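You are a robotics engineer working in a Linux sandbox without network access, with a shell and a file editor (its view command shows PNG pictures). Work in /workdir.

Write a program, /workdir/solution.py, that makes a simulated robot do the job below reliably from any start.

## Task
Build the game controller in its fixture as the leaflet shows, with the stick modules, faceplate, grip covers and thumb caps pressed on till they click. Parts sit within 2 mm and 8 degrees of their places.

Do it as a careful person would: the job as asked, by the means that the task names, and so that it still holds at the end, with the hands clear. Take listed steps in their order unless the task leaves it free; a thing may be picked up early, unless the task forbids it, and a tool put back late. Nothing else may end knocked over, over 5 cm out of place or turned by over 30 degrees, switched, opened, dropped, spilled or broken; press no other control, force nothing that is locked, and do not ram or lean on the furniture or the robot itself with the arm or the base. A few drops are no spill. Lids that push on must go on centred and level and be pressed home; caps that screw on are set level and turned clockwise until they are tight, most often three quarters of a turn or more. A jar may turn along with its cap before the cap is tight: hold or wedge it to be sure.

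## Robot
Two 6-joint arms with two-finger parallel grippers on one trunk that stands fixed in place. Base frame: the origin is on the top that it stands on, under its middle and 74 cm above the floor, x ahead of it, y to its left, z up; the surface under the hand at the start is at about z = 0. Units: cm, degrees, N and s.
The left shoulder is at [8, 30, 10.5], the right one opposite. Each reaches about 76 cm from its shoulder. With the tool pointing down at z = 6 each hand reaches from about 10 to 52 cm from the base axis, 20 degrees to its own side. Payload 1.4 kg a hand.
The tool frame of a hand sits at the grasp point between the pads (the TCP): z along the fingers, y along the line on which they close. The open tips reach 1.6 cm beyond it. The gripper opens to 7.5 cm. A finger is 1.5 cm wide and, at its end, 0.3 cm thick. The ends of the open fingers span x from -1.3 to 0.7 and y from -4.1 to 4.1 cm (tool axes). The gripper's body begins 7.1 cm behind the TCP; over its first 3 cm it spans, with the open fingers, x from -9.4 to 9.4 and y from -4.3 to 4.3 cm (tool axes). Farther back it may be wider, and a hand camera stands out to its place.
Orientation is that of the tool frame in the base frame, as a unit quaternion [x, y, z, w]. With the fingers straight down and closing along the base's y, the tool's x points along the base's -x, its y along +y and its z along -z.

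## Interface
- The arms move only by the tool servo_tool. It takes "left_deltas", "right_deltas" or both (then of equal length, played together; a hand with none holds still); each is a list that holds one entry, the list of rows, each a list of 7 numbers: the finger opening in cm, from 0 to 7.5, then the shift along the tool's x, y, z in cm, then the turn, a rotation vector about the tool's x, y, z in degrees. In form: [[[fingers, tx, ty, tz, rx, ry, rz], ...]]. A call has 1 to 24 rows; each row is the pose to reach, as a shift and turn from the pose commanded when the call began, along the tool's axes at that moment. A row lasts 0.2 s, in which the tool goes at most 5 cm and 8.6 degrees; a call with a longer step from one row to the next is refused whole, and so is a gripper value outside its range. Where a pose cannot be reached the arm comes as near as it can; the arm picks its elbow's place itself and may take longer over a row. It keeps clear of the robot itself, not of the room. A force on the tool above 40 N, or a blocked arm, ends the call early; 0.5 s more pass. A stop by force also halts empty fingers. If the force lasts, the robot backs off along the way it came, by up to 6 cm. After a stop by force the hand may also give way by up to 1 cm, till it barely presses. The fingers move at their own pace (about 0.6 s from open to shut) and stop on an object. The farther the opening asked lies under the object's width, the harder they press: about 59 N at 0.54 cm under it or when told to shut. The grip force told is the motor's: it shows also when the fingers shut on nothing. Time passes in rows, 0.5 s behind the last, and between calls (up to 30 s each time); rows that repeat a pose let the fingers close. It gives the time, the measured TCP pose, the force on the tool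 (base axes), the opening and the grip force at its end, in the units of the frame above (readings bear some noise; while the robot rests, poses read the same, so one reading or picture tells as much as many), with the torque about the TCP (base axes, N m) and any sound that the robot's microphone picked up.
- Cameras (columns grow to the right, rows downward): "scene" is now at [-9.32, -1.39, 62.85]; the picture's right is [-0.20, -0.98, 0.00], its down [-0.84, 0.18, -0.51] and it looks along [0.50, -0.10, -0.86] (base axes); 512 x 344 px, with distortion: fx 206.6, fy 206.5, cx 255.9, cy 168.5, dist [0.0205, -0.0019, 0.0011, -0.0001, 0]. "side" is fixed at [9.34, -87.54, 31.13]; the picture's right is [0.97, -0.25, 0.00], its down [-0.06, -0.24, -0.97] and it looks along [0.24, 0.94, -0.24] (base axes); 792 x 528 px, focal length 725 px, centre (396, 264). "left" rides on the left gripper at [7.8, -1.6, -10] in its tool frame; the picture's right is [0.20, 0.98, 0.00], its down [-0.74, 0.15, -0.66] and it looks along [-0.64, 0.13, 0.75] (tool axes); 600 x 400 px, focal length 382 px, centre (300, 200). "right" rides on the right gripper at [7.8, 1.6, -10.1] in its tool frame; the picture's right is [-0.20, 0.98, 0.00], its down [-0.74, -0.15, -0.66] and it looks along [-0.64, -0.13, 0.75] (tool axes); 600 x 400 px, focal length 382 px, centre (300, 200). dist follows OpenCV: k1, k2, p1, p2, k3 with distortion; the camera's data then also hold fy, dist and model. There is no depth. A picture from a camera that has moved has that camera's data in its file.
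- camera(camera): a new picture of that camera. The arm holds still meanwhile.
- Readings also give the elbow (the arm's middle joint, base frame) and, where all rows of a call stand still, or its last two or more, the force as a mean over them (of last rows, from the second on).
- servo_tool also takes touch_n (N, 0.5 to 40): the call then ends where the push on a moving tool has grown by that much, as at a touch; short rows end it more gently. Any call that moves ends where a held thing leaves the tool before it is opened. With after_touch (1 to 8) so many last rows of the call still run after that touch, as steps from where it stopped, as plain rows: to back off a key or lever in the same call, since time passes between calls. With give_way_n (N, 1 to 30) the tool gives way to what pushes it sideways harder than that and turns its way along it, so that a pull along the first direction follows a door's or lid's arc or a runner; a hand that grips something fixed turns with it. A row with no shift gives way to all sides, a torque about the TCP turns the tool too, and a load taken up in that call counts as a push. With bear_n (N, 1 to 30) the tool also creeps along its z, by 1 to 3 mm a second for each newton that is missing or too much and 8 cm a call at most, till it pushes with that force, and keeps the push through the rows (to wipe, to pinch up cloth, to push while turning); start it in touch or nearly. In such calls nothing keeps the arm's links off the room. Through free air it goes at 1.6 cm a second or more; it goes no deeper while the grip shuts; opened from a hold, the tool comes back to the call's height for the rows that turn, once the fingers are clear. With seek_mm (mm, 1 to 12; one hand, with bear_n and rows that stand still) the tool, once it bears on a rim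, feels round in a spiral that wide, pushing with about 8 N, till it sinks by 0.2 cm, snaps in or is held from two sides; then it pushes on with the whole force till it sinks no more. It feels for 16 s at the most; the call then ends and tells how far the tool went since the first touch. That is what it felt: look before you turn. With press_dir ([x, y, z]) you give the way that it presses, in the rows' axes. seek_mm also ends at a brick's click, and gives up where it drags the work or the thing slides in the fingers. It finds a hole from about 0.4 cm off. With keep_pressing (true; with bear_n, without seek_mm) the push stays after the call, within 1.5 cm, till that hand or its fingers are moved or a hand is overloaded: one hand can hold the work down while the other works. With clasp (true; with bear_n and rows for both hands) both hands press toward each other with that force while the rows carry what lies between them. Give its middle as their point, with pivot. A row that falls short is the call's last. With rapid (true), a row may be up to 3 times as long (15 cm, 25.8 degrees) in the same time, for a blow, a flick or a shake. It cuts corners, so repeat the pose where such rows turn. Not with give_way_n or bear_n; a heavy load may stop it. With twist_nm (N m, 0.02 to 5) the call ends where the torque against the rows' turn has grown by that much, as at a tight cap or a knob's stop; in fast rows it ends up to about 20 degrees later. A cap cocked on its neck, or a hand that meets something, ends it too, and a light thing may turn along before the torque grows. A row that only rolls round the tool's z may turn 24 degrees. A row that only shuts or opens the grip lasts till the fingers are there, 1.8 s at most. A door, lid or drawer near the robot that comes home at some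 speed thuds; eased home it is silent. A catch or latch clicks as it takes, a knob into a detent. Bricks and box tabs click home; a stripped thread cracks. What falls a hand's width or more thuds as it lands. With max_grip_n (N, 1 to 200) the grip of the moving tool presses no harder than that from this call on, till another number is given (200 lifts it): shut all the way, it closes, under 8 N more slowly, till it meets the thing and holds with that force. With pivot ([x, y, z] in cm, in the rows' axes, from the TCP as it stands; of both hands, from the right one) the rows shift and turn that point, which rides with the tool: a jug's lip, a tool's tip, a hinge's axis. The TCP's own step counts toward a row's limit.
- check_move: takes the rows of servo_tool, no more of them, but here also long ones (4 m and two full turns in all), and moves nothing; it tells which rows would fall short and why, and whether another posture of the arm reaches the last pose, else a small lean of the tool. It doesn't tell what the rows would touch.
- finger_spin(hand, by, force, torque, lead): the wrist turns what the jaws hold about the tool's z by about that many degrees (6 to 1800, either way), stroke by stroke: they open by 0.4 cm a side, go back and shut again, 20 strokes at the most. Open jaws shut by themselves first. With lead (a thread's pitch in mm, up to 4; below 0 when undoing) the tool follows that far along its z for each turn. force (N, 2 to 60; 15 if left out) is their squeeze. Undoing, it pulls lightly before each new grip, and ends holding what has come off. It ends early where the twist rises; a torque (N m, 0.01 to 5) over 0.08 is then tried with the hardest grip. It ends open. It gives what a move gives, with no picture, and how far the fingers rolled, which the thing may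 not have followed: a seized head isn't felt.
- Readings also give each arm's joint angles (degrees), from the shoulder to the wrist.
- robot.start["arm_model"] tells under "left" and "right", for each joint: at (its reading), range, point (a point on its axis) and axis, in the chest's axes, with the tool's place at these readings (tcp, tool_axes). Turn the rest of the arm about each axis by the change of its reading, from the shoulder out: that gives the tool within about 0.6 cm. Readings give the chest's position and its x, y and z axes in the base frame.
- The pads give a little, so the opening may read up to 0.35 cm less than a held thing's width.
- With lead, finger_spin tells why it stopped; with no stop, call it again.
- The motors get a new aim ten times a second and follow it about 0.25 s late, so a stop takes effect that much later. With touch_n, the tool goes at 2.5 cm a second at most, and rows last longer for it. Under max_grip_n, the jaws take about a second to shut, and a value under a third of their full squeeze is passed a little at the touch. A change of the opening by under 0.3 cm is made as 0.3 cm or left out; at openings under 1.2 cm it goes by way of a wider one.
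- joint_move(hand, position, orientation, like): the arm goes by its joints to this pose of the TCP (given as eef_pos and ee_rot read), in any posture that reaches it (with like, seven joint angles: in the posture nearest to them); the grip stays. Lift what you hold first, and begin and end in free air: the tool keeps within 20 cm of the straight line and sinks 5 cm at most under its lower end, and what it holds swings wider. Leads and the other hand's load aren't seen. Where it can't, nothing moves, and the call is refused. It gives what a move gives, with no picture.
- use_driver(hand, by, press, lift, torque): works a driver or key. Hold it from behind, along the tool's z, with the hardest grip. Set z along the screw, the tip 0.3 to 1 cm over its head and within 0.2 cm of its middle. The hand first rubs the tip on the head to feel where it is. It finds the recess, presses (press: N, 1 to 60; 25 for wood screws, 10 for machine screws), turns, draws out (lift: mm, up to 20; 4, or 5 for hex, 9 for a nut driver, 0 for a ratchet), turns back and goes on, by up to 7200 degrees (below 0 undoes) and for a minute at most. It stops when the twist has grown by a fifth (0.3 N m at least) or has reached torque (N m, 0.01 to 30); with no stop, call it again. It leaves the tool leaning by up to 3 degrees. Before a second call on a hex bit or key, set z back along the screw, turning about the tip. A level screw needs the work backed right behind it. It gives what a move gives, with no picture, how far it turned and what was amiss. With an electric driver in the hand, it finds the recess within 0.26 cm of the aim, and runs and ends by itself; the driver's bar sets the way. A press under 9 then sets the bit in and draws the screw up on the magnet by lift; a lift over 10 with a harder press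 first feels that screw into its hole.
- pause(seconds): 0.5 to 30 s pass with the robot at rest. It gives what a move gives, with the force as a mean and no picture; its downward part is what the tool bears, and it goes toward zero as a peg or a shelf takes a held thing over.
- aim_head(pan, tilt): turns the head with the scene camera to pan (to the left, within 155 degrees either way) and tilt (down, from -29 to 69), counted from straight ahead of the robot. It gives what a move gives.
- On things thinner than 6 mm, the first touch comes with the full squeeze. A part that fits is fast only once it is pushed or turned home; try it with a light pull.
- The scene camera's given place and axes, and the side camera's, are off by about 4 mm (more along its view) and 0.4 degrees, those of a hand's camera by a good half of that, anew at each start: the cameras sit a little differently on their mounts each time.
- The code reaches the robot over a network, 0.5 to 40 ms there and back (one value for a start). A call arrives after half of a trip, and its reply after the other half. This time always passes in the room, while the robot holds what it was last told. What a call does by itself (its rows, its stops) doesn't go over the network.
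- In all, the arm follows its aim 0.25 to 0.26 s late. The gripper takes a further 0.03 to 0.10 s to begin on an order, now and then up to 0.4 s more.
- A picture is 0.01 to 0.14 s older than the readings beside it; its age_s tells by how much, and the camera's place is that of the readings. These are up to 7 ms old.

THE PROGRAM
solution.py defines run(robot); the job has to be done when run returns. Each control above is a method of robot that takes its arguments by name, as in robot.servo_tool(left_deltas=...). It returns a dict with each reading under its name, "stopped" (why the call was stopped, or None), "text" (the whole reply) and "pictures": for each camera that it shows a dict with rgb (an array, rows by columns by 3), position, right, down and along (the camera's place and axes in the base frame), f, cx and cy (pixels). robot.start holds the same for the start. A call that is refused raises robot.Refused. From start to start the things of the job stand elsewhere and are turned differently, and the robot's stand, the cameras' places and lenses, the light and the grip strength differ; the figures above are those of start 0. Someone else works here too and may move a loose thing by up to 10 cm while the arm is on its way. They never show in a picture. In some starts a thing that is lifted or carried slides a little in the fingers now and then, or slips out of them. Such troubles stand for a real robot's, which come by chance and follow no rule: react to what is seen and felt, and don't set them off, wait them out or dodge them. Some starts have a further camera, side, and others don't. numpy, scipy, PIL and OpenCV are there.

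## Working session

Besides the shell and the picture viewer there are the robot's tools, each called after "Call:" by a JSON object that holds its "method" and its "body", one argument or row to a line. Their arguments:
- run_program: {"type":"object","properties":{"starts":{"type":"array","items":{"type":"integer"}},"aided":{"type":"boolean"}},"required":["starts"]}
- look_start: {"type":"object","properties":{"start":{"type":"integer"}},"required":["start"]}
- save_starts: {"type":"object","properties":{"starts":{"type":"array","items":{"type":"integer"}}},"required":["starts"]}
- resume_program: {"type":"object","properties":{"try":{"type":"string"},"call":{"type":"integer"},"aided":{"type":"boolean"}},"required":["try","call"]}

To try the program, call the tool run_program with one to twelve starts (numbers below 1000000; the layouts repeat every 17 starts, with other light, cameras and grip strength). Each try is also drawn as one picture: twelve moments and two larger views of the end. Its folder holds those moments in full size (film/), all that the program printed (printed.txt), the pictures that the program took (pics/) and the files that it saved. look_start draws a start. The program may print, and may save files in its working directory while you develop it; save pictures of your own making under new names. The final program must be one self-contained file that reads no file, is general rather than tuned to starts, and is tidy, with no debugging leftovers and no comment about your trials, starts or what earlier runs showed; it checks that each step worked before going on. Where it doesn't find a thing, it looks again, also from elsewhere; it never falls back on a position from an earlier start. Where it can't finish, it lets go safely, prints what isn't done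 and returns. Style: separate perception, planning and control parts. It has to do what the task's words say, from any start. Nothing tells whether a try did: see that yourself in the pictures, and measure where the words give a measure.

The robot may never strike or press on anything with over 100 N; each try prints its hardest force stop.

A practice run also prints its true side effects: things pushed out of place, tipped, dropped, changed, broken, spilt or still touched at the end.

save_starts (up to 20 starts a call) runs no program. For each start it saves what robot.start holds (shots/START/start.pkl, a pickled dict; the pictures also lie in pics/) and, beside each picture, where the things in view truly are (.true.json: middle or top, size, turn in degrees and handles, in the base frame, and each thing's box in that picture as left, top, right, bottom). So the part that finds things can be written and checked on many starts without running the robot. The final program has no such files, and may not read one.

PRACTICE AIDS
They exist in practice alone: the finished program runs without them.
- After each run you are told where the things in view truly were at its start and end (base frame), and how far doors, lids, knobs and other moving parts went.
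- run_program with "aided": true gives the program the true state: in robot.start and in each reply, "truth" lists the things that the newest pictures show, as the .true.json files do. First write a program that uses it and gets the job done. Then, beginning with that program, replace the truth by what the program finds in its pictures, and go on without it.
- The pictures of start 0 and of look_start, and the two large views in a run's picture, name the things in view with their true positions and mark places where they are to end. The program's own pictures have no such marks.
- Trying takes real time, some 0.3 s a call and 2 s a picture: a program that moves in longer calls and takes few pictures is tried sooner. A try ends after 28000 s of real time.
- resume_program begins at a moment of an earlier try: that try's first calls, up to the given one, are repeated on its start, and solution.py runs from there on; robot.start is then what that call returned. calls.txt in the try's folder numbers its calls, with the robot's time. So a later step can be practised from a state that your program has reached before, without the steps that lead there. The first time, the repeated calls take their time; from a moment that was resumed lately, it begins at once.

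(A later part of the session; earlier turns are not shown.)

```bash
cd /workdir; cat src/48_finding.py src/49_holding.py
```

```text
# =====================================================================================
# Perception, part 5: finding the trays and the parts
# =====================================================================================

TABLE_TONE = tones_of(TABLE)


def likeness(tones, paints):
    """How well tones agree, from 0 to 1, with a paint or with one paint for each of them, matt or in a sheen."""
    best = 0.0
    for sheen, credit in ((0, 1.0), (35, 0.8)):
        wanted = tones_of(np.add(paints, sheen)) - TABLE_TONE
        colourful = np.hypot(wanted[..., 1] - 0.2, wanted[..., 2])
        miss = tones - wanted
        light = (miss[..., 0] + 0.1 + 0.15 * colourful) / (0.55 + 0.45 * colourful)
        tint = (miss[..., 1] ** 2 + miss[..., 2] ** 2) / (0.12 + 0.38 * colourful) ** 2
        best = np.maximum(best, credit / (1 + (light ** 2 + tint) ** 3))
    return best


def in_camera(view, items):
    return [(mesh, inv(view.camera) @ at) for mesh, at in items]


def unexplained(view, items):
    """Pixels that show neither the bare table nor a tray nor one of these known things."""
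    drawing = Drawing(view, in_camera(view, items), (0, 0, view.width, view.height), view.up)
    drawn = drawing.face > 0
    drawn[drawn] = likeness(view.tones[drawn], drawing.paints[drawing.face[drawn]]) > 0.2
    return view.busy & ~grown(drawn, 2) & ~view.hidden


def level_doubt(at, across, up, lean, turn):
    """Covariance, in a thing's frame, of errors across and up the table, in lean and in turn."""
    return carried_doubt(pose(rotation=at[:3, :3].T), spread(across, across, up, lean, lean, turn))


def locate(views, mesh, expected, doubt, others=(), stages=Fit.FINE, at=None):
    """Pose and covariance of a mesh from several pictures, with its edges' support in each."""
    prior = np.linalg.inv(doubt)
    at = expected if at is None else at
    information, pull, fits = prior.copy(), np.zeros(6), []
    for view in views:
        seen = inv(view.camera) @ at
        camera_doubt = carried_doubt(inv(seen), CAMERA_DOUBT)
        fit = Fit(view, mesh, seen, np.linalg.inv(information) + camera_doubt, in_camera(view, others), stages)
        gained, pulled = weakened(fit.information, fit.pull, camera_doubt)
        information, pull = information + gained, pull + pulled + gained @ twist_of(inv(expected) @ at)
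        at = expected @ step_of(np.linalg.solve(information, pull))
        fits.append(fit)
    return at, np.linalg.inv(information), fits


def best_views(views, points, count):
    """The views that show most of these points from nearest by."""
    middle = points.mean(0)
    merits = np.array([view.sample(view.hidden, points)[1].mean() ** 3 * view.quality(middle)
                       / np.linalg.norm(view.camera[:3, 3] - middle) for view in views])
    return [views[k] for k in np.argsort(-merits)[:count] if merits[k] > 0.25 * merits.max()]


def find_trays(views):
    """Poses of the trays: where the pictures have a tray's colour within a tray's outline, but not round it."""
    votes, weights = np.zeros((2,) + GROUND.shape[:2], np.float32)
    for view in views:
        labels, shown = view.sample(view.surfaces, GROUND + (0, 0, TRAY_FLOOR))
        weight = shown * view.quality(GROUND)
        votes += weight * np.array([0, -1, 1])[labels]
        weights += weight
    votes /= weights + 0.1
    x, y = np.mgrid[-32:33, -32:33] * COARSE
    scores = []
    for yaw in range(-90, 90, 3):
        beyond = (np.abs(apply(flat(yaw=-yaw), np.dstack([x, y, 0 * x]))[..., :2]) - np.ptp(TRAY.points, axis=0)[:2] / 2).max(-1)
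        within, around = beyond < 0, (beyond > 0) & (beyond < 1.5)
        scores.append(cv2.filter2D(votes, -1, (within / within.sum() - around / around.sum()).astype(np.float32)))
    trays = []
    for column, row in peaks(np.max(scores, 0), 3, 36):
        options = np.array(scores)[:, row, column]
        if options.max() > 0.7:
            at = flat(*GROUND[row, column], -90 + 3 * options.argmax())
            for stages in (Fit.ROUGH, Fit.FINE):
                at = locate(best_views(views, apply(at, TRAY.points), 5), TRAY, at, spread(0.4, 0.4, 0.01, 0.02, 0.02, 2), (), stages)[0]
            trays.append(at)
    return trays


def line_directions(image, faint):
    """Each pixel's edge direction, as a vector at twice its angle. That is of unit length unless the edge is faint."""
    x, y = (cv2.Sobel(image, -1, *axis) / 8 for axis in ((1, 0), (0, 1)))
    return np.dstack([(x * x - y * y).sum(2), 2 * (x * y).sum(2)]) / ((x * x + y * y).sum(2, keepdims=True) + faint ** 2)


class Patch:
    """The piece of a view round a place, shrunk, with maps of how like a shape's paints it looks."""

    def __init__(self, view, fresh, shape, place):
        local = apply(inv(view.camera), place)
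        length = shape.size * view.f / local[2]
        self.view, self.shape, self.scale = view, shape, min(1.0, max(20.0, 4 * shape.size) / length)
        side = int(2.6 * length * self.scale) + 8
        corner = view.project(local) - side / 2 / self.scale
        self.window, self.f, self.centre = (0, 0, side, side), view.f * self.scale, (view.centre - corner) * self.scale
        shrink = np.c_[self.scale * np.eye(2), -corner * self.scale]
        tones, fresh, self.shown, distinct = (cv2.warpAffine(layer.astype(np.float32), shrink, (side, side)) for layer in
                                              (view.tones, fresh, ~view.hidden, (view.surfaces == 0) | (view.tones[..., 0] < -0.3)))
        self.likes = np.array([likeness(tones, paint) * fresh for paint in shape.paints], np.float32)
        self.beyond = self.likes.max(0) * distinct
        self.lines = fresh[..., None] * line_directions(tones * np.float32((1, 2, 2)), 0.04)

    project, rays = View.project, View.rays

    def match(self, at, slide=True):
        """How well a drawing at this pose matches, at its best shift, and the pose so shifted."""
        seen = inv(self.view.camera) @ at
        drawing = Drawing(self, [(self.shape.mesh, seen)], self.window, self.view.up)
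        drawn = drawing.face > 0
        ring = grown(drawn, 3) & ~grown(drawn, 1)
        if not drawn.any():
            return 0.0, at
        x, y, width, height = cv2.boundingRect(ring.astype(np.uint8))
        box = np.s_[y:y + height, x:x + width]

        def summed(image, mask):
            return cv2.matchTemplate(image if slide else image[box], mask[box].astype(np.float32), cv2.TM_CCORR)

        paint = np.abs(drawing.paints[:, None] - self.shape.paints).sum(-1).argmin(1)[drawing.face]
        drawn &= ~drawing.mirrors[drawing.face]
        within = sum(summed(like, drawn & (paint == k)) for k, like in enumerate(self.likes))
        score = (within / np.maximum(summed(self.shown, drawn), 0.6 * drawn.sum())
                 - summed(self.beyond, ring) / np.maximum(summed(self.shown, ring), 0.6 * ring.sum()))
        if slide:
            relief = np.dstack([drawing.face > 0, 0.4 * drawing.normals[drawing.face], drawing.paints[drawing.face] / 200])
            lines = line_directions(cv2.GaussianBlur(relief.astype(np.float32), (0, 0), 0.7), 0.1)
            score = 0.5 * score + summed(self.lines, lines) / (lines ** 2).sum()
        _, best, _, (column, row) = cv2.minMaxLoc(score)
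        if not slide:
            return best, at
        middle = apply(at, self.shape.middle)
        pixel = self.view.project(apply(seen, self.shape.middle)) + np.array([column - x, row - y]) / self.scale
        return best, pose(self.view.point_at(pixel, middle[2]) - middle) @ at


class Search:
    """Looks for parts in some pictures, among what the known things don't explain."""

    STEP = 0.25

    def __init__(self, world, views, without=None, near=None, radius=None):
        self.world, self.views, self.without, self.floors = world, views, without, world.floors()
        known = world.items(without) + [(TRAY_RIM, tray) for tray in world.trays]
        self.fresh = {view: unexplained(view, known) for view in views}
        low, high = ((0, -75), (72, 75)) if near is None else (near[:2] - radius, near[:2] + radius)
        x, y = np.mgrid[low[0]:high[0]:self.STEP, low[1]:high[1]:self.STEP]
        self.grid = np.dstack([x, y, 0 * x])
        self.grid[..., 2] = self.floors[cells_of(self.grid)] + 0.8
        self.allowed = (world.backdrop[cells_of(self.grid, COARSE)] < 2.5) & (world.mounts[cells_of(self.grid)] == 0)
        self.weights, self.samples = np.zeros(x.shape), []
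        for view in views:
            layers, shown = view.sample(np.dstack([view.tones, self.fresh[view]]), self.grid)
            weight = shown * view.quality(self.grid)
            self.weights += weight
            chosen = (weight > 0) & (layers[..., 3] > 0)
            self.samples.append((chosen, layers[chosen, :3], weight[chosen]))

    def places(self, shape, count):
        """Places where the pictures agree on a blot of a shape's paints and size."""
        heat = np.zeros(self.weights.shape)
        for chosen, tones, weight in self.samples:
            heat[chosen] += weight * np.max([likeness(tones, paint) for paint in shape.paints], 0)
        heat /= self.weights + 0.15
        width = np.sqrt(shape.extent[:2].prod()) / self.STEP
        heat = cv2.morphologyEx(cv2.GaussianBlur(heat, (0, 0), 0.3 * width), cv2.MORPH_TOPHAT, disc(int(width) + 3))
        heat = (heat - cv2.GaussianBlur(heat, (0, 0), width)) * self.allowed
        found = peaks(heat, count, int(0.6 * shape.size / self.STEP) + 2)
        return [self.grid[row, column] for column, row in found if heat[row, column] > max(0.04, 0.15 * heat.max())]

    def resting(self, shape, at, firmly=True):
        """The pose set down on what lies under it, and how far the part may be from that."""
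        under = self.floors[cells_of(apply(at, np.vstack([shape.hull, (shape.hull + shape.middle) / 2])))]
        at = flat(z=np.median(under) + shape.stand * firmly - lowest(at, shape.hull)) @ at
        if not firmly:
            return at, level_doubt(at, 0.5, 0.5, 12, 10)
        if shape.stand:
            return at, level_doubt(at, 0.5, 0.6, 3, 8)
        return at, level_doubt(at, 0.5, *((0.05, 0.3) if np.ptp(under) < 0.1 else (0.3, 12)), 8)

    def assess(self, shape, expected, doubt, views):
        """The thing that results from fitting a shape near a pose."""
        middle = apply(expected, shape.middle)
        others = neighbours(self.world, middle, shape.size + 2, self.without)
        at = locate(views[:1], shape.mesh, expected, doubt, others, Fit.ROUGH if shape.size > 4 else Fit.FINE)[0]
        at, doubt, fits = locate(views, shape.mesh, expected, doubt, others, at=at)
        scores = [fit.support + Patch(view, self.fresh[view], shape, middle).match(view.camera @ fit.at, False)[0]
                  for view, fit in zip(views, fits)]
        middle = apply(at, shape.middle)
        mirages = sum(mirage.shape is shape and np.linalg.norm(mirage.middle - middle) < 2.5 for mirage in self.world.mirages)
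        return Thing(shape, at, doubt, np.mean(scores) / 2 * (self.world.mounts[cells_of(middle)] == 0) - 0.08 * mirages)

    def recognise(self, shape, place, rests, firmly=True):
        """The likeliest thing of this shape at a place, lying in one of these ways."""
        views = best_views(self.views, place + 0.4 * (shape.hull - shape.middle) @ np.diag([1, 1, 0]), 3)
        if not views:
            return Thing(shape, flat(*place[:2]) @ rests[0])
        patch, options = Patch(views[0], self.fresh[views[0]], shape, place), []
        for rest in rests:
            period = 360 // len(shape.turns) if abs(rest[2, 2]) > 0.999 else 360
            for yaw in range(0, period, 8 if shape.size > 10 else 15):
                options.append(patch.match(self.resting(shape, flat(*place[:2], 0, yaw) @ rest, firmly)[0]))
        options.sort(key=lambda option: -option[0])
        chosen = [options[0][1]]
        for score, at in options:
            if score > max(0.25, options[0][0] - 0.2) and all(turned_apart(shape, at, other) > 35 - shape.size for other in chosen):
                chosen.append(at)
        things = [self.assess(shape, *self.resting(shape, at, firmly), views) for at in chosen[:min(3 + len(rests), 12)]]
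        return max(things, key=lambda thing: thing.score + 0.06 * (tilt_of(thing.at) < 30) - 0.12 * (tilt_of(thing.at) > 150))

    def examine(self, shape, place):
        """The likeliest thing of this shape at a place, however it lies."""
        thing = self.recognise(shape, place, shape.rests)
        if thing.score < 0.68:
            leaning = self.recognise(shape, place, shape.tumbles, False)
            if leaning.score > thing.score + 0.08:
                return leaning
        return thing


def overlap(one, other):
    """Whether two things can't both be there."""
    return any((np.abs(apply(inv(a.at), b.middle) - a.shape.middle) < a.shape.extent / 2 + 0.2 + 1.5 * np.abs(a.at[2, :3])).all()
               for a, b in ((one, other), (other, one)))


def identify(world, views, wanted, near=None, radius=None):
    """Adds to the world those of the wanted shapes that the pictures show: large ones and upright ones first.

    Poor matches are kept as hints.
    """
    wanted = list(wanted)
    for smallest, rests, least in ((5, 1, 0.5), (0, 1, 0.62), (0, 1, 0.52), (0, None, 0.45)):
        shapes = {shape: wanted.count(shape) for shape in wanted if shape.size > smallest}
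        if not shapes:
            continue
        search = Search(world, views, None, near, radius)
        found = [search.recognise(shape, place, shape.rests[:rests]) for shape, count in shapes.items()
                 for place in search.places(shape, count + (6 if least > 0.6 or smallest else 14))]
        for thing in sorted(found, key=lambda thing: -thing.score):
            if thing.score > least and thing.shape in wanted and not any(overlap(thing, other) for other in world.loose):
                world.loose.append(thing)
                wanted.remove(thing.shape)
            elif thing.score > 0.15 and rests is None:
                world.hints.append(thing)
    return wanted
# =====================================================================================
# Perception, part 6: a part in the hand, and its seat
# =====================================================================================


def neighbours(world, place, reach, without=None):
    """Meshes and poses of the known things that come near a place."""
    return [(mesh, at) for mesh, at in world.items(without) + [(TRAY, tray) for tray in world.trays]
            if np.linalg.norm(at[:2, 3] - place[:2]) < 0.7 * mesh.size + reach]


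def follow_up(view, world, thing, across):
    """The pose of a thing that may have shifted a little over the table, and its edges' support."""
    others = neighbours(world, thing.middle, thing.shape.size + 2, thing)
    doubt = thing.doubt + level_doubt(thing.at, across, 0.02, 0.1, 10 * across)
    at, _, (fit,) = locate([view], thing.shape.mesh, thing.at, doubt, others, Fit.ROUGH if across > 0.15 else Fit.FINE)
    return view.camera @ fit.at, fit.support


def paint_shares(view, shape, mesh, poses, others):
    """For poses of a mesh in the camera's frame: the pixels that show it, and how like the shape's paints all pixels look."""
    x0, y0, x1, y1 = window = view.window(np.vstack([apply(at, mesh.points) for at in poses]), 2)
    if x1 <= x0 or y1 <= y0:
        raise Trouble("the %s is out of sight" % shape.name)
    drawings = (Drawing(view, [(mesh, at)] + in_camera(view, others), window, view.up) for at in poses)
    masks = [(drawing.owners[drawing.face] == 0) & ~view.hidden[y0:y1, x0:x1] for drawing in drawings]
    return masks, np.max([likeness(view.tones[y0:y1, x0:x1], paint) for paint in shape.paints], 0)


class Hold:
    """A thing between an arm's fingers, with its pose in the tool frame."""

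    def __init__(self, arm, thing, grasp, view, world):
        """The view shows the fingers shut on the thing while that still stands where it stood."""
        self.arm, self.thing, self.shape, self.width = arm, thing, thing.shape, arm.width if grasp.loose else float(grasp.widths)
        self.mesh = self.shape.mesh.moved(np.diag([self.shape.squeeze, 1, 1, 1]))
        turns = inv(view.tool) @ thing.at @ self.shape.turns
        was = turns[np.argmax(np.einsum("kij,ji->k", turns[:, :3, :3], grasp.tools[:3, :3]))]
        pad = pose(PAD_SPOT)
        free = twist_of(inv(pad) @ was @ grasp.tools @ pad) * (1, 0, 1, 0, 1, 0)
        self.pose = pad @ step_of(free) @ inv(pad) @ inv(grasp.tools)
        doubt = level_doubt(view.tool @ self.pose, 0.15, 0.02, 0.1, 0.1) + self.pad_doubt(spread(0, 0, 0, 0.7, 1.5, 1.0))
        fit = self.fit(view, neighbours(world, thing.middle, self.shape.size + 2, thing), doubt, Fit.ROUGH)
        self.pose = self.first_pose = view.mount @ fit.at
        self.support = fit.support

    def pad_doubt(self, covariance):
        return carried_doubt(inv(self.pose) @ pose(PAD_SPOT), covariance)

    def fit(self, view, others, doubt, stages):
        return Fit(view, self.mesh, inv(view.mount) @ self.pose, doubt, in_camera(view, others), stages)

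    def track(self, view, others):
        """Looks whether the thing sits in the fingers as it did, and finds its new pose if it has slid."""
        if self.arm.width < self.width - 0.6:
            self.arm.lost = True
            raise Trouble("the %s is no longer in the fingers" % self.shape.name)
        least = spread(0.01, 0.01, 0.01, 0.2, 0.2, 0.2)
        sinking = np.r_[0.4 * view.tool[2, :3] * (1, 0, 1), 0, 0, 0]
        still = self.fit(view, others, self.pad_doubt(least), Fit.FINE[1:])
        doubt, best = self.pad_doubt(least + spread(0.1, 0, 0.1, 0, 6, 0) + np.outer(sinking, sinking)), 0.12
        for slid in [self.fit(view, others, doubt, stages) for stages in (Fit.FINE, Fit.WIDE)]:
            (old, new), like = paint_shares(view, self.shape, self.mesh, (still.at, slid.at), others)
            paint = ((like - 0.5) * (new * 1.0 - old)).sum() / max((new != old).sum(), 20)
            slide = twist_of(inv(still.at) @ slid.at)
            gain = slid.support - still.support + 0.15 * paint - 0.005 * slide @ np.linalg.solve(doubt, slide)
            if gain > best and paint > -0.3:
                self.pose, best = view.mount @ slid.at, gain
                LOG('SLID', round(still.support, 2), round(slid.support, 2), round(paint, 2), slide)  #D
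        self.support = still.support + best * (best > 0.12)
        LOG('track', round(still.support, 2))  #D
        moved = twist_of(pose(-PAD_SPOT) @ self.pose @ inv(self.first_pose) @ pose(PAD_SPOT))
        if np.linalg.norm(moved[:3]) > 0.8 or abs(moved[4]) > 25:
            raise Trouble("the %s has slid too far in the fingers" % self.shape.name)

    def misjudged(self, height):
        """Notes that the thing is higher than was thought. It is taken to lie on the same line of sight, whose length a picture tells poorly."""
        sight = unit(self.arm.calibration.camera()[:3, 3] - apply(self.pose, self.shape.middle))
        shift = pose(sight * height / max(self.arm.tool()[2, :3] @ sight, 0.7))
        self.pose, self.first_pose = shift @ self.pose, shift @ self.first_pose

    def points(self):
        """Points of the thing, in the tool frame."""
        corners = self.shape.hull[::max(1, len(self.shape.hull) // 24)]
        return apply(self.pose, np.vstack([corners, corners / 2]))


def sight_fixture(view, world, others):
    """The fixture's pose by this picture, in the frame in which the arm reckoned its camera."""
    seen = inv(view.camera) @ world.fixture
    fit = Fit(view, world.assembly(), seen, carried_doubt(inv(seen), 4 * CAMERA_DOUBT), in_camera(view, others), Fit.ROUGH)
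    if fit.support < 0.35:
        raise Trouble("the fixture is not seen where it was")
    SHOW(view, fit)  #D
    return view.camera @ fit.at


def sight_in_seat(view, world, thing, step):
    """The thing as it lies in a step's seat by this picture, home or stuck on the way, with a score that tells if it is there at all."""
    shape, fixture = thing.shape, sight_fixture(view, world, [(thing.shape.mesh, thing.at)])
    others, seat = [(world.assembly(), fixture)], inv(view.camera) @ fixture @ step.nearest_seat(inv(world.fixture) @ thing.at)

    def sight(start, doubt, handicap):
        fit = Fit(view, shape.mesh, seat @ start, doubt, in_camera(view, others), Fit.ROUGH)
        (shown,), like = paint_shares(view, shape, shape.mesh, [fit.at], others)
        paint = like[shown].sum() / max(shown.sum(), 50)
        found = Thing(shape, world.fixture @ inv(fixture) @ view.camera @ fit.at, fit.covariance, fit.support * min(paint / 0.6, 1.0) - handicap)
        found.log = fit, paint  #D
        return found

    heights, lean = np.arange(0.45, step.entry - 0.15, 0.45), min(12, 30 / shape.size)
    loosely = spread(0.08, 0.08, 0.3, lean / 2, lean / 2, 3)
    sights = [sight(flat(), spread(0.04, 0.04, 0.3, 2, 2, 3), 0)] + [sight(flat(z=height), loosely, 0.08) for height in heights]
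    if max(found.score for found in sights) < 0.55:
        leans = [rot(rot((0, 0, side)) @ (lean, 0, 0)) for side in range(0, 360, 90)]
        sights += [sight(pose((0, 0, height + 0.1), turn), loosely, 0.1) for height in heights for turn in leans]
    best = max(sights, key=lambda found: found.score).log  #D
    SHOW(view, best[0]); LOG('CHECK', round(best[0].support, 2), round(best[1], 2), twist_of(inv(seat) @ best[0].at), np.array([found.score for found in sights]))  #D
    return max(sights, key=lambda found: found.score)
```

```bash
cd /workdir; cat src/50_space.py src/55_grasps.py
```

```text
# =====================================================================================
# Planning, part 1: the room that the arms have
# =====================================================================================

DOWN = np.diag([-1.0, 1.0, -1.0])
PART_HEIGHT, OPEN = 2.0, 7.5


def finger_points():
    points = []
    for z in (TIP, 1.2, 0.8, 0.3, -0.3, -1.2, -2.2, -3.3, -5.2, -7.6):
        back, front, inner, outer = (np.interp(z, FINGER_SECTIONS[:, 0], column) for column in FINGER_SECTIONS.T[1:])
        count = 2 + int((front - back) / (0.35 if z > -1 else 1.2))
        points += [(x, y, z) for x in np.linspace(back, front, count) for y in (inner, outer)]
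    return np.array(points)


FINGER_POINTS = finger_points()
BODY_POINTS = np.array([(x, y, z) for z in (-7.1, -10.0, -13.0) for x in np.linspace(-9.4, 4.6, 6) for y in (-4.3, 0, 4.3)]
                       + [(x, y, z) for x, z in ((7.8, -8.5), (9.4, -10.0), (7.8, -11.6)) for y in (-3.0, 0, 3.0)])
HAND_BALLS = np.array([(x, y, -6.6, 1.1) for x in (-7, 0) for y in (-3.05, 3.05)] + [(0, 0, 0, 2.9), (-4.5, 0, -17, 3.6)])


def hand_points(opening):
    one = FINGER_POINTS + (0, opening / 2, 0)
    return np.vstack([one, one * (1, -1, 1)])


class Space:
    """One arm's room: the table's height map, grown by margins for fingers, hand and links, and the robot's body."""

    def __init__(self, arm, other, heights):
        coarse = heights.reshape(CELLS[0] // 5, 5, CELLS[1] // 5, 5).max((1, 3))
        self.close = cv2.dilate(heights, disc(2)), CELL
        self.near = cv2.dilate(coarse, disc(2)), COARSE
        self.far = cv2.dilate(coarse, disc(9)), COARSE
        tool, joints, _ = other.chain.forward(other.park)
        spine = np.vstack([joints[0] * (1, 1, 0), joints[1:4], tool[:3, 3]])
        self.arm, self.capsules = arm, [(np.zeros(3), np.array([0, 0, TALL]), 2.0), *zip(spine, spine[1:], (5, 5, 5, 11))]

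    @staticmethod
    def over(layer, points):
        """How far the lowest of each set of points is above a layer."""
        heights, size = layer
        return (points[..., 2] - heights[cells_of(points, size)]).min(-1)

    def gaps(self, q, tools, openings):
        """Roughly how far the arm keeps from the robot's body; far below zero if its bulk meets the things."""
        read, joints, _ = self.arm.chain.forward(q)
        links = np.concatenate([joints[..., 2:, :], (joints[..., 1:3, :] + joints[..., 2:4, :]) / 2], -2)
        balls = np.vstack([HAND_BALLS, np.r_[self.arm.calibration.mount[:3, 3] - (0.3, 0, 1), 2.1]])
        apart = np.multiply.outer(openings, np.r_[np.sign(HAND_BALLS[:, 1]), 0] / 2)
        hand = carried(read, balls[:, :3]) + apart[..., None] * read[..., None, :3, 1]
        base, shoulder, elbow = (joints[..., k:k + 1, :] for k in range(3))
        gaps = [distances(hand, a, b) - radius - balls[:, 3] for a, b, radius in
                [(base * (1, 1, 0), shoulder, 4.6), (shoulder, elbow, 4.7)] + self.capsules]
        gaps += [distances(links, a, b) - radius - 4.0 for a, b, radius in self.capsules]
        clear = (self.over(self.near, carried(tools, BODY_POINTS)) > 1.0) & (self.over(self.far, links) > 5.0)
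        return np.where(clear, np.concatenate(gaps, -1).min(-1), -TALL)

    def is_free(self, q, opening=OPEN, load=(), margin=1.2):
        """Whether the arm, with the points of a load in its hand, has room to travel at these readings."""
        tools = self.arm.calibration.tool(q)
        points = carried(tools, np.vstack([hand_points(opening)[::3], *load]))
        room = np.minimum(self.over(self.near, points), points[..., 2].min(-1) - PART_HEIGHT)
        return (room > margin) & (self.gaps(q, tools, opening) > 2.5 * margin - 2)

    def routes(self, goal, load):
        """Ways to a goal through free air, as joint waypoints, the plainest first."""
        arm = self.arm

        def raised(q, height):
            lifted, reached = arm.calibration.joints(flat(z=height) @ arm.calibration.tool(q))
            return [lifted] if reached else []

        def drawn_in(q):
            return [np.r_[q[0], arm.park[1:5], q[5]]]

        def ways():
            yield []
            for height in (2, 4, 8):
                yield from (raised(arm.q, height) + raised(goal, height), raised(arm.q, height), raised(goal, height))
            for out, back in product(([], raised(arm.q, 3)), ([], raised(goal, 3))):
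                for between in (drawn_in(arm.q), drawn_in(goal), drawn_in(arm.q) + drawn_in(goal)):
                    yield out + between + back
            chance = np.random.default_rng(0)
            for k in range(400):
                near = [q + chance.uniform(0, 0.8) * (drawn_in(q)[0] - q) + chance.normal(0, 10, 6) for q in (arm.q, goal)]
                yield raised(arm.q, 2)[:k % 2] + list(np.clip(near, arm.chain.low + 5, arm.chain.high - 5)) + raised(goal, 2)[:k // 2 % 2]

        for way in ways():
            stops = np.array([arm.q, *way, goal])
            path = np.vstack([np.linspace(a, b, 2 + int(np.abs(b - a).max() / 1.5)) for a, b in zip(stops, stops[1:])])
            places = arm.calibration.tool(path)[:, :3, 3]
            from_ends = np.minimum(*(np.linalg.norm(places - places[k], axis=1) for k in (0, -1)))
            free = self.is_free(path, arm.width, load, np.minimum(from_ends / 4, 1.5))
            leaving = np.logical_and.accumulate(~free & (places[:, 2] - places[0, 2] >= 0.7 * from_ends))
            if (free | leaving | (from_ends < 1.0)).all():
                yield list(stops[1:])


def attitudes(yaws, pitches, rolls=(0,)):
    """Tool orientations: turned from pointing down, and leaning away from the camera by the pitch."""
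    return np.array([rot((0, 0, yaw)) @ rot((0, -pitch, 0)) @ rot((roll, 0, 0)) @ DOWN
                     for yaw in yaws for pitch in pitches for roll in rolls])


def viewpoints(arm, space, point, distances, turns, row=0.18):
    """Readings and tool poses at which the hand's camera has a point in front of the fingers."""
    sight = apply(arm.calibration.camera(), np.outer(distances, unit(np.array([0.0, -row, 1.0]))))
    tools = np.tile(np.eye(4), (len(turns), len(sight), 1, 1))
    tools[..., :3, :3] = turns[:, None]
    tools[..., :3, 3] = point - sight @ np.swapaxes(turns, 1, 2)
    q, reached = arm.calibration.joints(tools.reshape(-1, 4, 4))
    q, tools = q[reached], tools.reshape(-1, 4, 4)[reached]
    free = space.is_free(q)
    return q[free], tools[free]


def shown_well(view, cameras, points):
    """How well, from 0 to 1, cameras like this view's show points on the table."""
    offsets = points - cameras[:, None, :3, 3]
    local = offsets @ cameras[:, :3, :3]
    x, y = np.moveaxis(np.clip(view.project(local), 0, (view.width - 1, view.height - 1)).astype(int), -1, 0)
    masked = grown(view.hidden | np.pad(np.zeros((view.height - 2, view.width - 2), bool), 1, constant_values=True), 12)
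    return ~masked[y, x] * looks_from(-offsets)


def plan_survey(spaces, view, points, limit, chance):
    """Arms and readings for views that together show these points, each from two sides."""
    turns = attitudes(range(0, 360, 30), (-50, -35, -20, -5, 10), (-25, 0, 25))
    options, quality = [], []
    for (arm, space), point in product(spaces.items(), chance.permutation(points)[:70]):
        q, tools = viewpoints(arm, space, point, (22, 28, 34), turns[chance.random(len(turns)) < 0.4], row=0.3)
        cameras = tools @ arm.calibration.camera()
        chosen = chance.permutation(np.flatnonzero((cameras[:, 2, 2] < -0.5) & (tools[:, 2, 3] > 6)))[:10]
        options += [(arm, each) for each in q[chosen]]
        quality.append(shown_well(view, cameras[chosen], points))
    quality, need, plan = np.concatenate(quality), np.full(len(points), 2.0), []
    while options and len(plan) < limit:
        gains = (need ** 2 - np.maximum(need - quality, 0) ** 2).sum(1)
        best = gains.argmax()
        if gains[best] < 0.025 * len(points):
            break
        plan.append(options[best])
        need, quality[best] = np.maximum(need - quality[best], 0), 0
    return plan
# =====================================================================================
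# Planning, part 2: which arm takes a part, how, and where it puts it
# =====================================================================================

PAD_SPOT = np.array([0.02, 0.0, TIP - 0.25])
STEEPEST_LEAN = 53
LEANS = (*range(-180, 180, 10), -45, -35, 35, 45)
LOOSE_COST = 10.0


class Grasps:
    """Ways to pinch a shape: tool poses in the part's frame, each with a width and a cost.

    Loose ones leave it open how the part will sit in the fingers, and will only do for a detour.
    """

    def __init__(self, tools, widths, costs, loose=False):
        self.tools, self.widths, self.costs, self.loose = tools, widths, costs, loose

    def __getitem__(self, chosen):
        return Grasps(self.tools[chosen], self.widths[chosen], self.costs[chosen], self.loose)


@lru_cache(None)
def grasps_of(shape):
    """All the pinches of a shape, at any lean about the closing line, that keep the fingers off the rest of it."""
    body = np.concatenate([shape.mesh.edges[:, 0] * share + shape.mesh.edges[:, 1] * (1 - share) for share in (0, 0.3, 0.5, 0.7)])
    options = []
    for x, y, direction, width, heights, handicap in shape.pinches:
        flips = (0, 180) if len(shape.turns) == 1 else (0,)
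        for height, flip, lean, offset in product(heights, flips, LEANS, (0, -0.3, 0.3)):
            turn = rot((0, 0, direction - 90 + flip)) @ rot((0, -lean, 0)) @ DOWN
            tool = pose((x, y, height), turn) @ pose(-PAD_SPOT - (offset, 0, 0))
            along, across, deep = apply(inv(tool), body).T
            back, front, outer = (np.interp(deep, FINGER_SECTIONS[:, 0], FINGER_SECTIONS[:, k]) for k in (1, 2, 4))
            beside = np.abs(across) - width / 2
            struck = (beside > 0.15) & (beside < outer + 0.8) & (deep < TIP + 0.15) & (along > back - 0.15) & (along < front + 0.15)
            if not struck.any():
                options.append((tool, width, handicap + 2 * (height - heights[0]) + 3 * abs(offset)))
    return Grasps(*map(np.array, zip(*options)))


def loose_grasps(thing):
    """Ways to clamp a thing across its middle as it lies, from whichever side."""
    options = []
    for turn, height in product(attitudes(range(0, 360, 15), (-45, *range(-35, 36, 10), 45)), (0, 0.3)):
        across = (apply(thing.at, thing.shape.hull) - thing.middle) @ turn[:, 1]
        spot = thing.middle + turn[:, 1] * (across.max() + across.min()) / 2 + (0, 0, height)
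        options.append((inv(thing.at) @ pose(spot, turn) @ pose(-PAD_SPOT), np.ptp(across), LOOSE_COST + 2 * height))
    grasps = Grasps(*map(np.array, zip(*options)), loose=True)
    return grasps[grasps.widths < OPEN - 1.2]


def handling_costs(arm, space, tools, openings, rise, gap):
    """How awkward it is to come down from a rise to each tool pose; infinite where it can't be done."""
    shape, tools = tools.shape[:-2], tools.reshape(-1, 4, 4)
    openings = np.broadcast_to(openings, shape).ravel()
    costs, gaps = np.full((2, len(tools)), np.inf)
    left = np.flatnonzero((tools[:, 2, 2] < -np.cos(STEEPEST_LEAN * DEG)) & (np.abs(tools[:, 2, 1]) < 0.5))
    for height in (rise, 0):
        q, reached = arm.calibration.joints(flat(z=height) @ tools[left], 5.0)
        left, q = left[reached], q[reached]
        gaps[left] = np.minimum(gaps[left], space.gaps(q, flat(z=height) @ tools[left], openings[left]))
        left, q = left[gaps[left] > -1.5], q[gaps[left] > -1.5]
    points = carried(tools[left], hand_points(0))
    points += tools[left, None, :3, 1] * openings[left, None, None] * np.repeat([0.5, -0.5], len(FINGER_POINTS))[:, None]
    room, wide_room = (space.over(layer, points) for layer in (space.close, space.near))
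    pitch = np.arcsin(-tools[left, 2, 0]) / DEG
    slack, bend = np.minimum(q - arm.chain.low, arm.chain.high - q).min(1), q[:, 2] - arm.chain.low[2]
    body_room = space.over(space.near, carried(tools[left], BODY_POINTS))
    awkward = (((pitch + 8) / 20) ** 2 + (tools[left, 2, 1] / 0.15) ** 2 + np.maximum(15 - slack, 0) / 5
               + np.maximum(0.3 - room, 0) * 4 + 0.5 * (wide_room < 0) + np.maximum(3 - body_room, 0) / 2
               + np.maximum(4.5 - gaps[left], 0) + np.maximum(20 - bend, 0) / 4)
    costs[left] = np.where(room > gap, awkward, np.inf)
    return costs.reshape(shape)


def pick_costs(arm, space, places, grasps):
    """Costs, by place and grasp, of taking a part there, and the openings with which to come down."""
    tools = places[:, None] @ grasps.tools
    wide = handling_costs(arm, space, tools, grasps.widths + 1.2, 3.0, 0.12)
    narrow, blocked = np.full(wide.shape, np.inf), np.isinf(wide)
    widths = np.broadcast_to(grasps.widths, wide.shape)
    narrow[blocked] = handling_costs(arm, space, tools[blocked], widths[blocked] + 0.5, 3.0, 0.12) + 3
    return np.minimum(wide, narrow), widths + np.where(blocked, 0.5, 1.2)


def seat_costs(arm, space, seats, step, grasps):
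    """Costs, by seat and grasp, of bringing a part into it, or at least into what guides it."""
    def down_to(height):
        return handling_costs(arm, space, (flat(z=height) @ seats)[:, None] @ grasps.tools, grasps.widths + 0.5, step.entry + 2.0, 0.08)

    if step.clicks or step.entry - 0.3 < step.release:
        return down_to(step.release)
    return np.minimum(down_to(step.release), down_to(step.entry - 0.3) + 2.0)


def free_spots(heights, shape, arms, count):
    """Flat, empty places on the table or a tray, as handy to both arms as there are."""
    coarse = heights.reshape(CELLS[0] // 5, 5, CELLS[1] // 5, 5).max((1, 3))
    room = disc(int((shape.size / 2 + 2.0) / COARSE))
    free = (cv2.dilate(coarse, room) - cv2.erode(coarse, room) < 0.05) & (coarse < TRAY_FLOOR + 0.05) & (GROUND[..., 0] > 15)
    reach = np.max([np.abs(np.linalg.norm(GROUND[..., :2] - arm.chain.points[0, :2], axis=-1) - 30) for arm in arms], 0)
    found = peaks(np.where(free, -reach, -np.inf), count, 8)
    return [GROUND[row, column] + (0, 0, coarse[row, column]) for column, row in found if free[row, column]]


class Move:
    """An arm's grasp of a thing in its place, and the thing's next pose: in its seat, or else on a detour."""

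    def __init__(self, cost, arm, place, grasp, opening, goal, detour):
        self.cost, self.arm, self.place, self.grasp, self.opening = cost, arm, place, grasp, opening
        self.goal, self.detour, self.tool = goal, detour, place @ grasp.tools


class Planner:
    """Finds the best next move of a thing toward a step's seat."""

    DETOUR = 4.0

    def __init__(self, world, spaces, thing, step, handicaps, loosely):
        self.world, self.spaces, self.thing, self.shape, self.handicaps = world, spaces, thing, thing.shape, handicaps
        self.firm, self.seats = grasps_of(self.shape), world.fixture @ step.seat @ self.shape.turns
        self.grasps, self.places = (loose_grasps(thing), thing.at[None]) if loosely else (self.firm, levelled(thing) @ self.shape.turns)
        self.picks = {arm: pick_costs(arm, space, self.places, self.grasps) for arm, space in spaces.items()}
        self.seatings = {arm: seat_costs(arm, space, self.seats, step, self.firm) * 1.5 + self.firm.costs for arm, space in spaces.items()}

    def move_with(self, arm, onward, goals, detour):
        """The best move of an arm, given the costs after the pick by goal and grasp."""
        costs, openings = self.picks[arm]
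        total = costs + onward.min(0) + self.handicaps(arm, self.grasps)
        turn, grasp = np.unravel_index(total.argmin(), total.shape)
        goal = goals[onward[:, grasp].argmin()]
        return Move(total.min(), arm, self.places[turn], self.grasps[grasp], openings[turn, grasp], goal, detour)

    def handiest_arm(self):
        """The arm that will most likely take the thing."""
        def awkwardness(arm):
            direct = self.move_with(arm, self.seatings[arm], self.seats, False).cost
            reach = np.linalg.norm(self.thing.middle - arm.chain.points[0])
            return min(direct, self.picks[arm][0].min() + 2 * self.DETOUR, 100 + abs(reach - 35))

        return min(self.spaces, key=awkwardness)

    def rule_out(self, move):
        """Drops the picks that turn an arm's hand about as this move does."""
        tools = self.places[:, None] @ self.grasps.tools
        self.picks[move.arm][0][np.einsum("...ij,ij->...", tools[..., :3, :3], move.tool[:3, :3]) > 2.985] = np.inf

    def best(self):
        moves = [self.move_with(arm, onward, self.seats, False) for arm, onward in self.seatings.items() if not self.grasps.loose]
        if all(move.cost > 2 * self.DETOUR + 2 for move in moves) and len(self.grasps.costs):
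            moves += self.detours()
        return min((move for move in moves if np.isfinite(move.cost)), key=lambda move: move.cost, default=None)

    def detours(self):
        """Moves that put the thing down in a better place, upright if that can be done, else more upright."""
        spots = free_spots(self.world.heights(self.thing), self.shape, self.spaces, 5)
        places = np.array([flat(*spot, yaw) @ self.shape.rests[0] for spot in spots for yaw in range(0, 360, 30)]).reshape(-1, 4, 4)
        after = np.full(len(places), np.inf)
        for arm, seating in self.seatings.items():
            fit = np.isfinite(seating).any(0)
            costs = pick_costs(arm, self.spaces[arm], places, self.firm[fit])[0] + seating[:, fit].min(0)
            after = np.minimum(after, costs.min(1, initial=np.inf))
        if self.shape.round:
            after = np.repeat(after.reshape(-1, 12).min(1), 12)
        if np.isinf(after).all():
            return []
        for lean in range(0, max(int(tilt_of(self.thing.at)) - 35, 1), 10):
            leans = [pose(rotation=rot(lean * np.array(axis))) for axis in ((1, 0, 0), (-1, 0, 0), (0, 1, 0), (0, -1, 0))[:4 if lean else 1]]
            leaning = np.concatenate([places @ flat(z=-lowest(turn, self.shape.hull)) @ turn for turn in leans])
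            moves = []
            for arm, space in self.spaces.items():
                able = np.isfinite(self.picks[arm][0]).any(0)
                costs = np.full((len(leaning), len(able)), np.inf)
                costs[:, able] = handling_costs(arm, space, leaning[:, None] @ self.grasps.tools[able], self.grasps.widths[able] + 1.2, 3.0, 0.12)
                costs = 0.5 * costs + np.tile(after, len(leans))[:, None] + self.grasps.costs + self.DETOUR + lean / 3
                moves.append(self.move_with(arm, costs, leaning, True))
            if any(np.isfinite(move.cost) for move in moves):
                return moves
        return []


def plan_push(spaces, point):
    """The arm and tool pose with which shut fingers best push a point down, and where they touch in the tool frame."""
    turns = attitudes(range(0, 360, 15), range(-30, 41, 10))
    touches = np.array([(np.clip(-3 * turn[2, 0], -0.5, 0.5), 0, TIP) for turn in turns])
    tools = np.array([pose(point - turn @ touch, turn) for turn, touch in zip(turns, touches)])
    costs = {arm: handling_costs(arm, space, flat(z=0.4) @ tools, 0.0, 2.5, 0.1) + 8 * tools[:, 2, 0] ** 2 for arm, space in spaces.items()}
    arm = min(costs, key=lambda arm: costs[arm].min())
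    best = costs[arm].argmin()
    return (arm, tools[best], touches[best]) if np.isfinite(costs[arm][best]) else None


def levelled(thing):
    """A thing's pose; a round one is spun about its own axis till its y is level."""
    if not thing.shape.round or tilt_of(thing.at) < 3:
        return thing.at
    return thing.at @ flat(yaw=np.arctan2(thing.at[2, 1], thing.at[2, 0]) / DEG)
```

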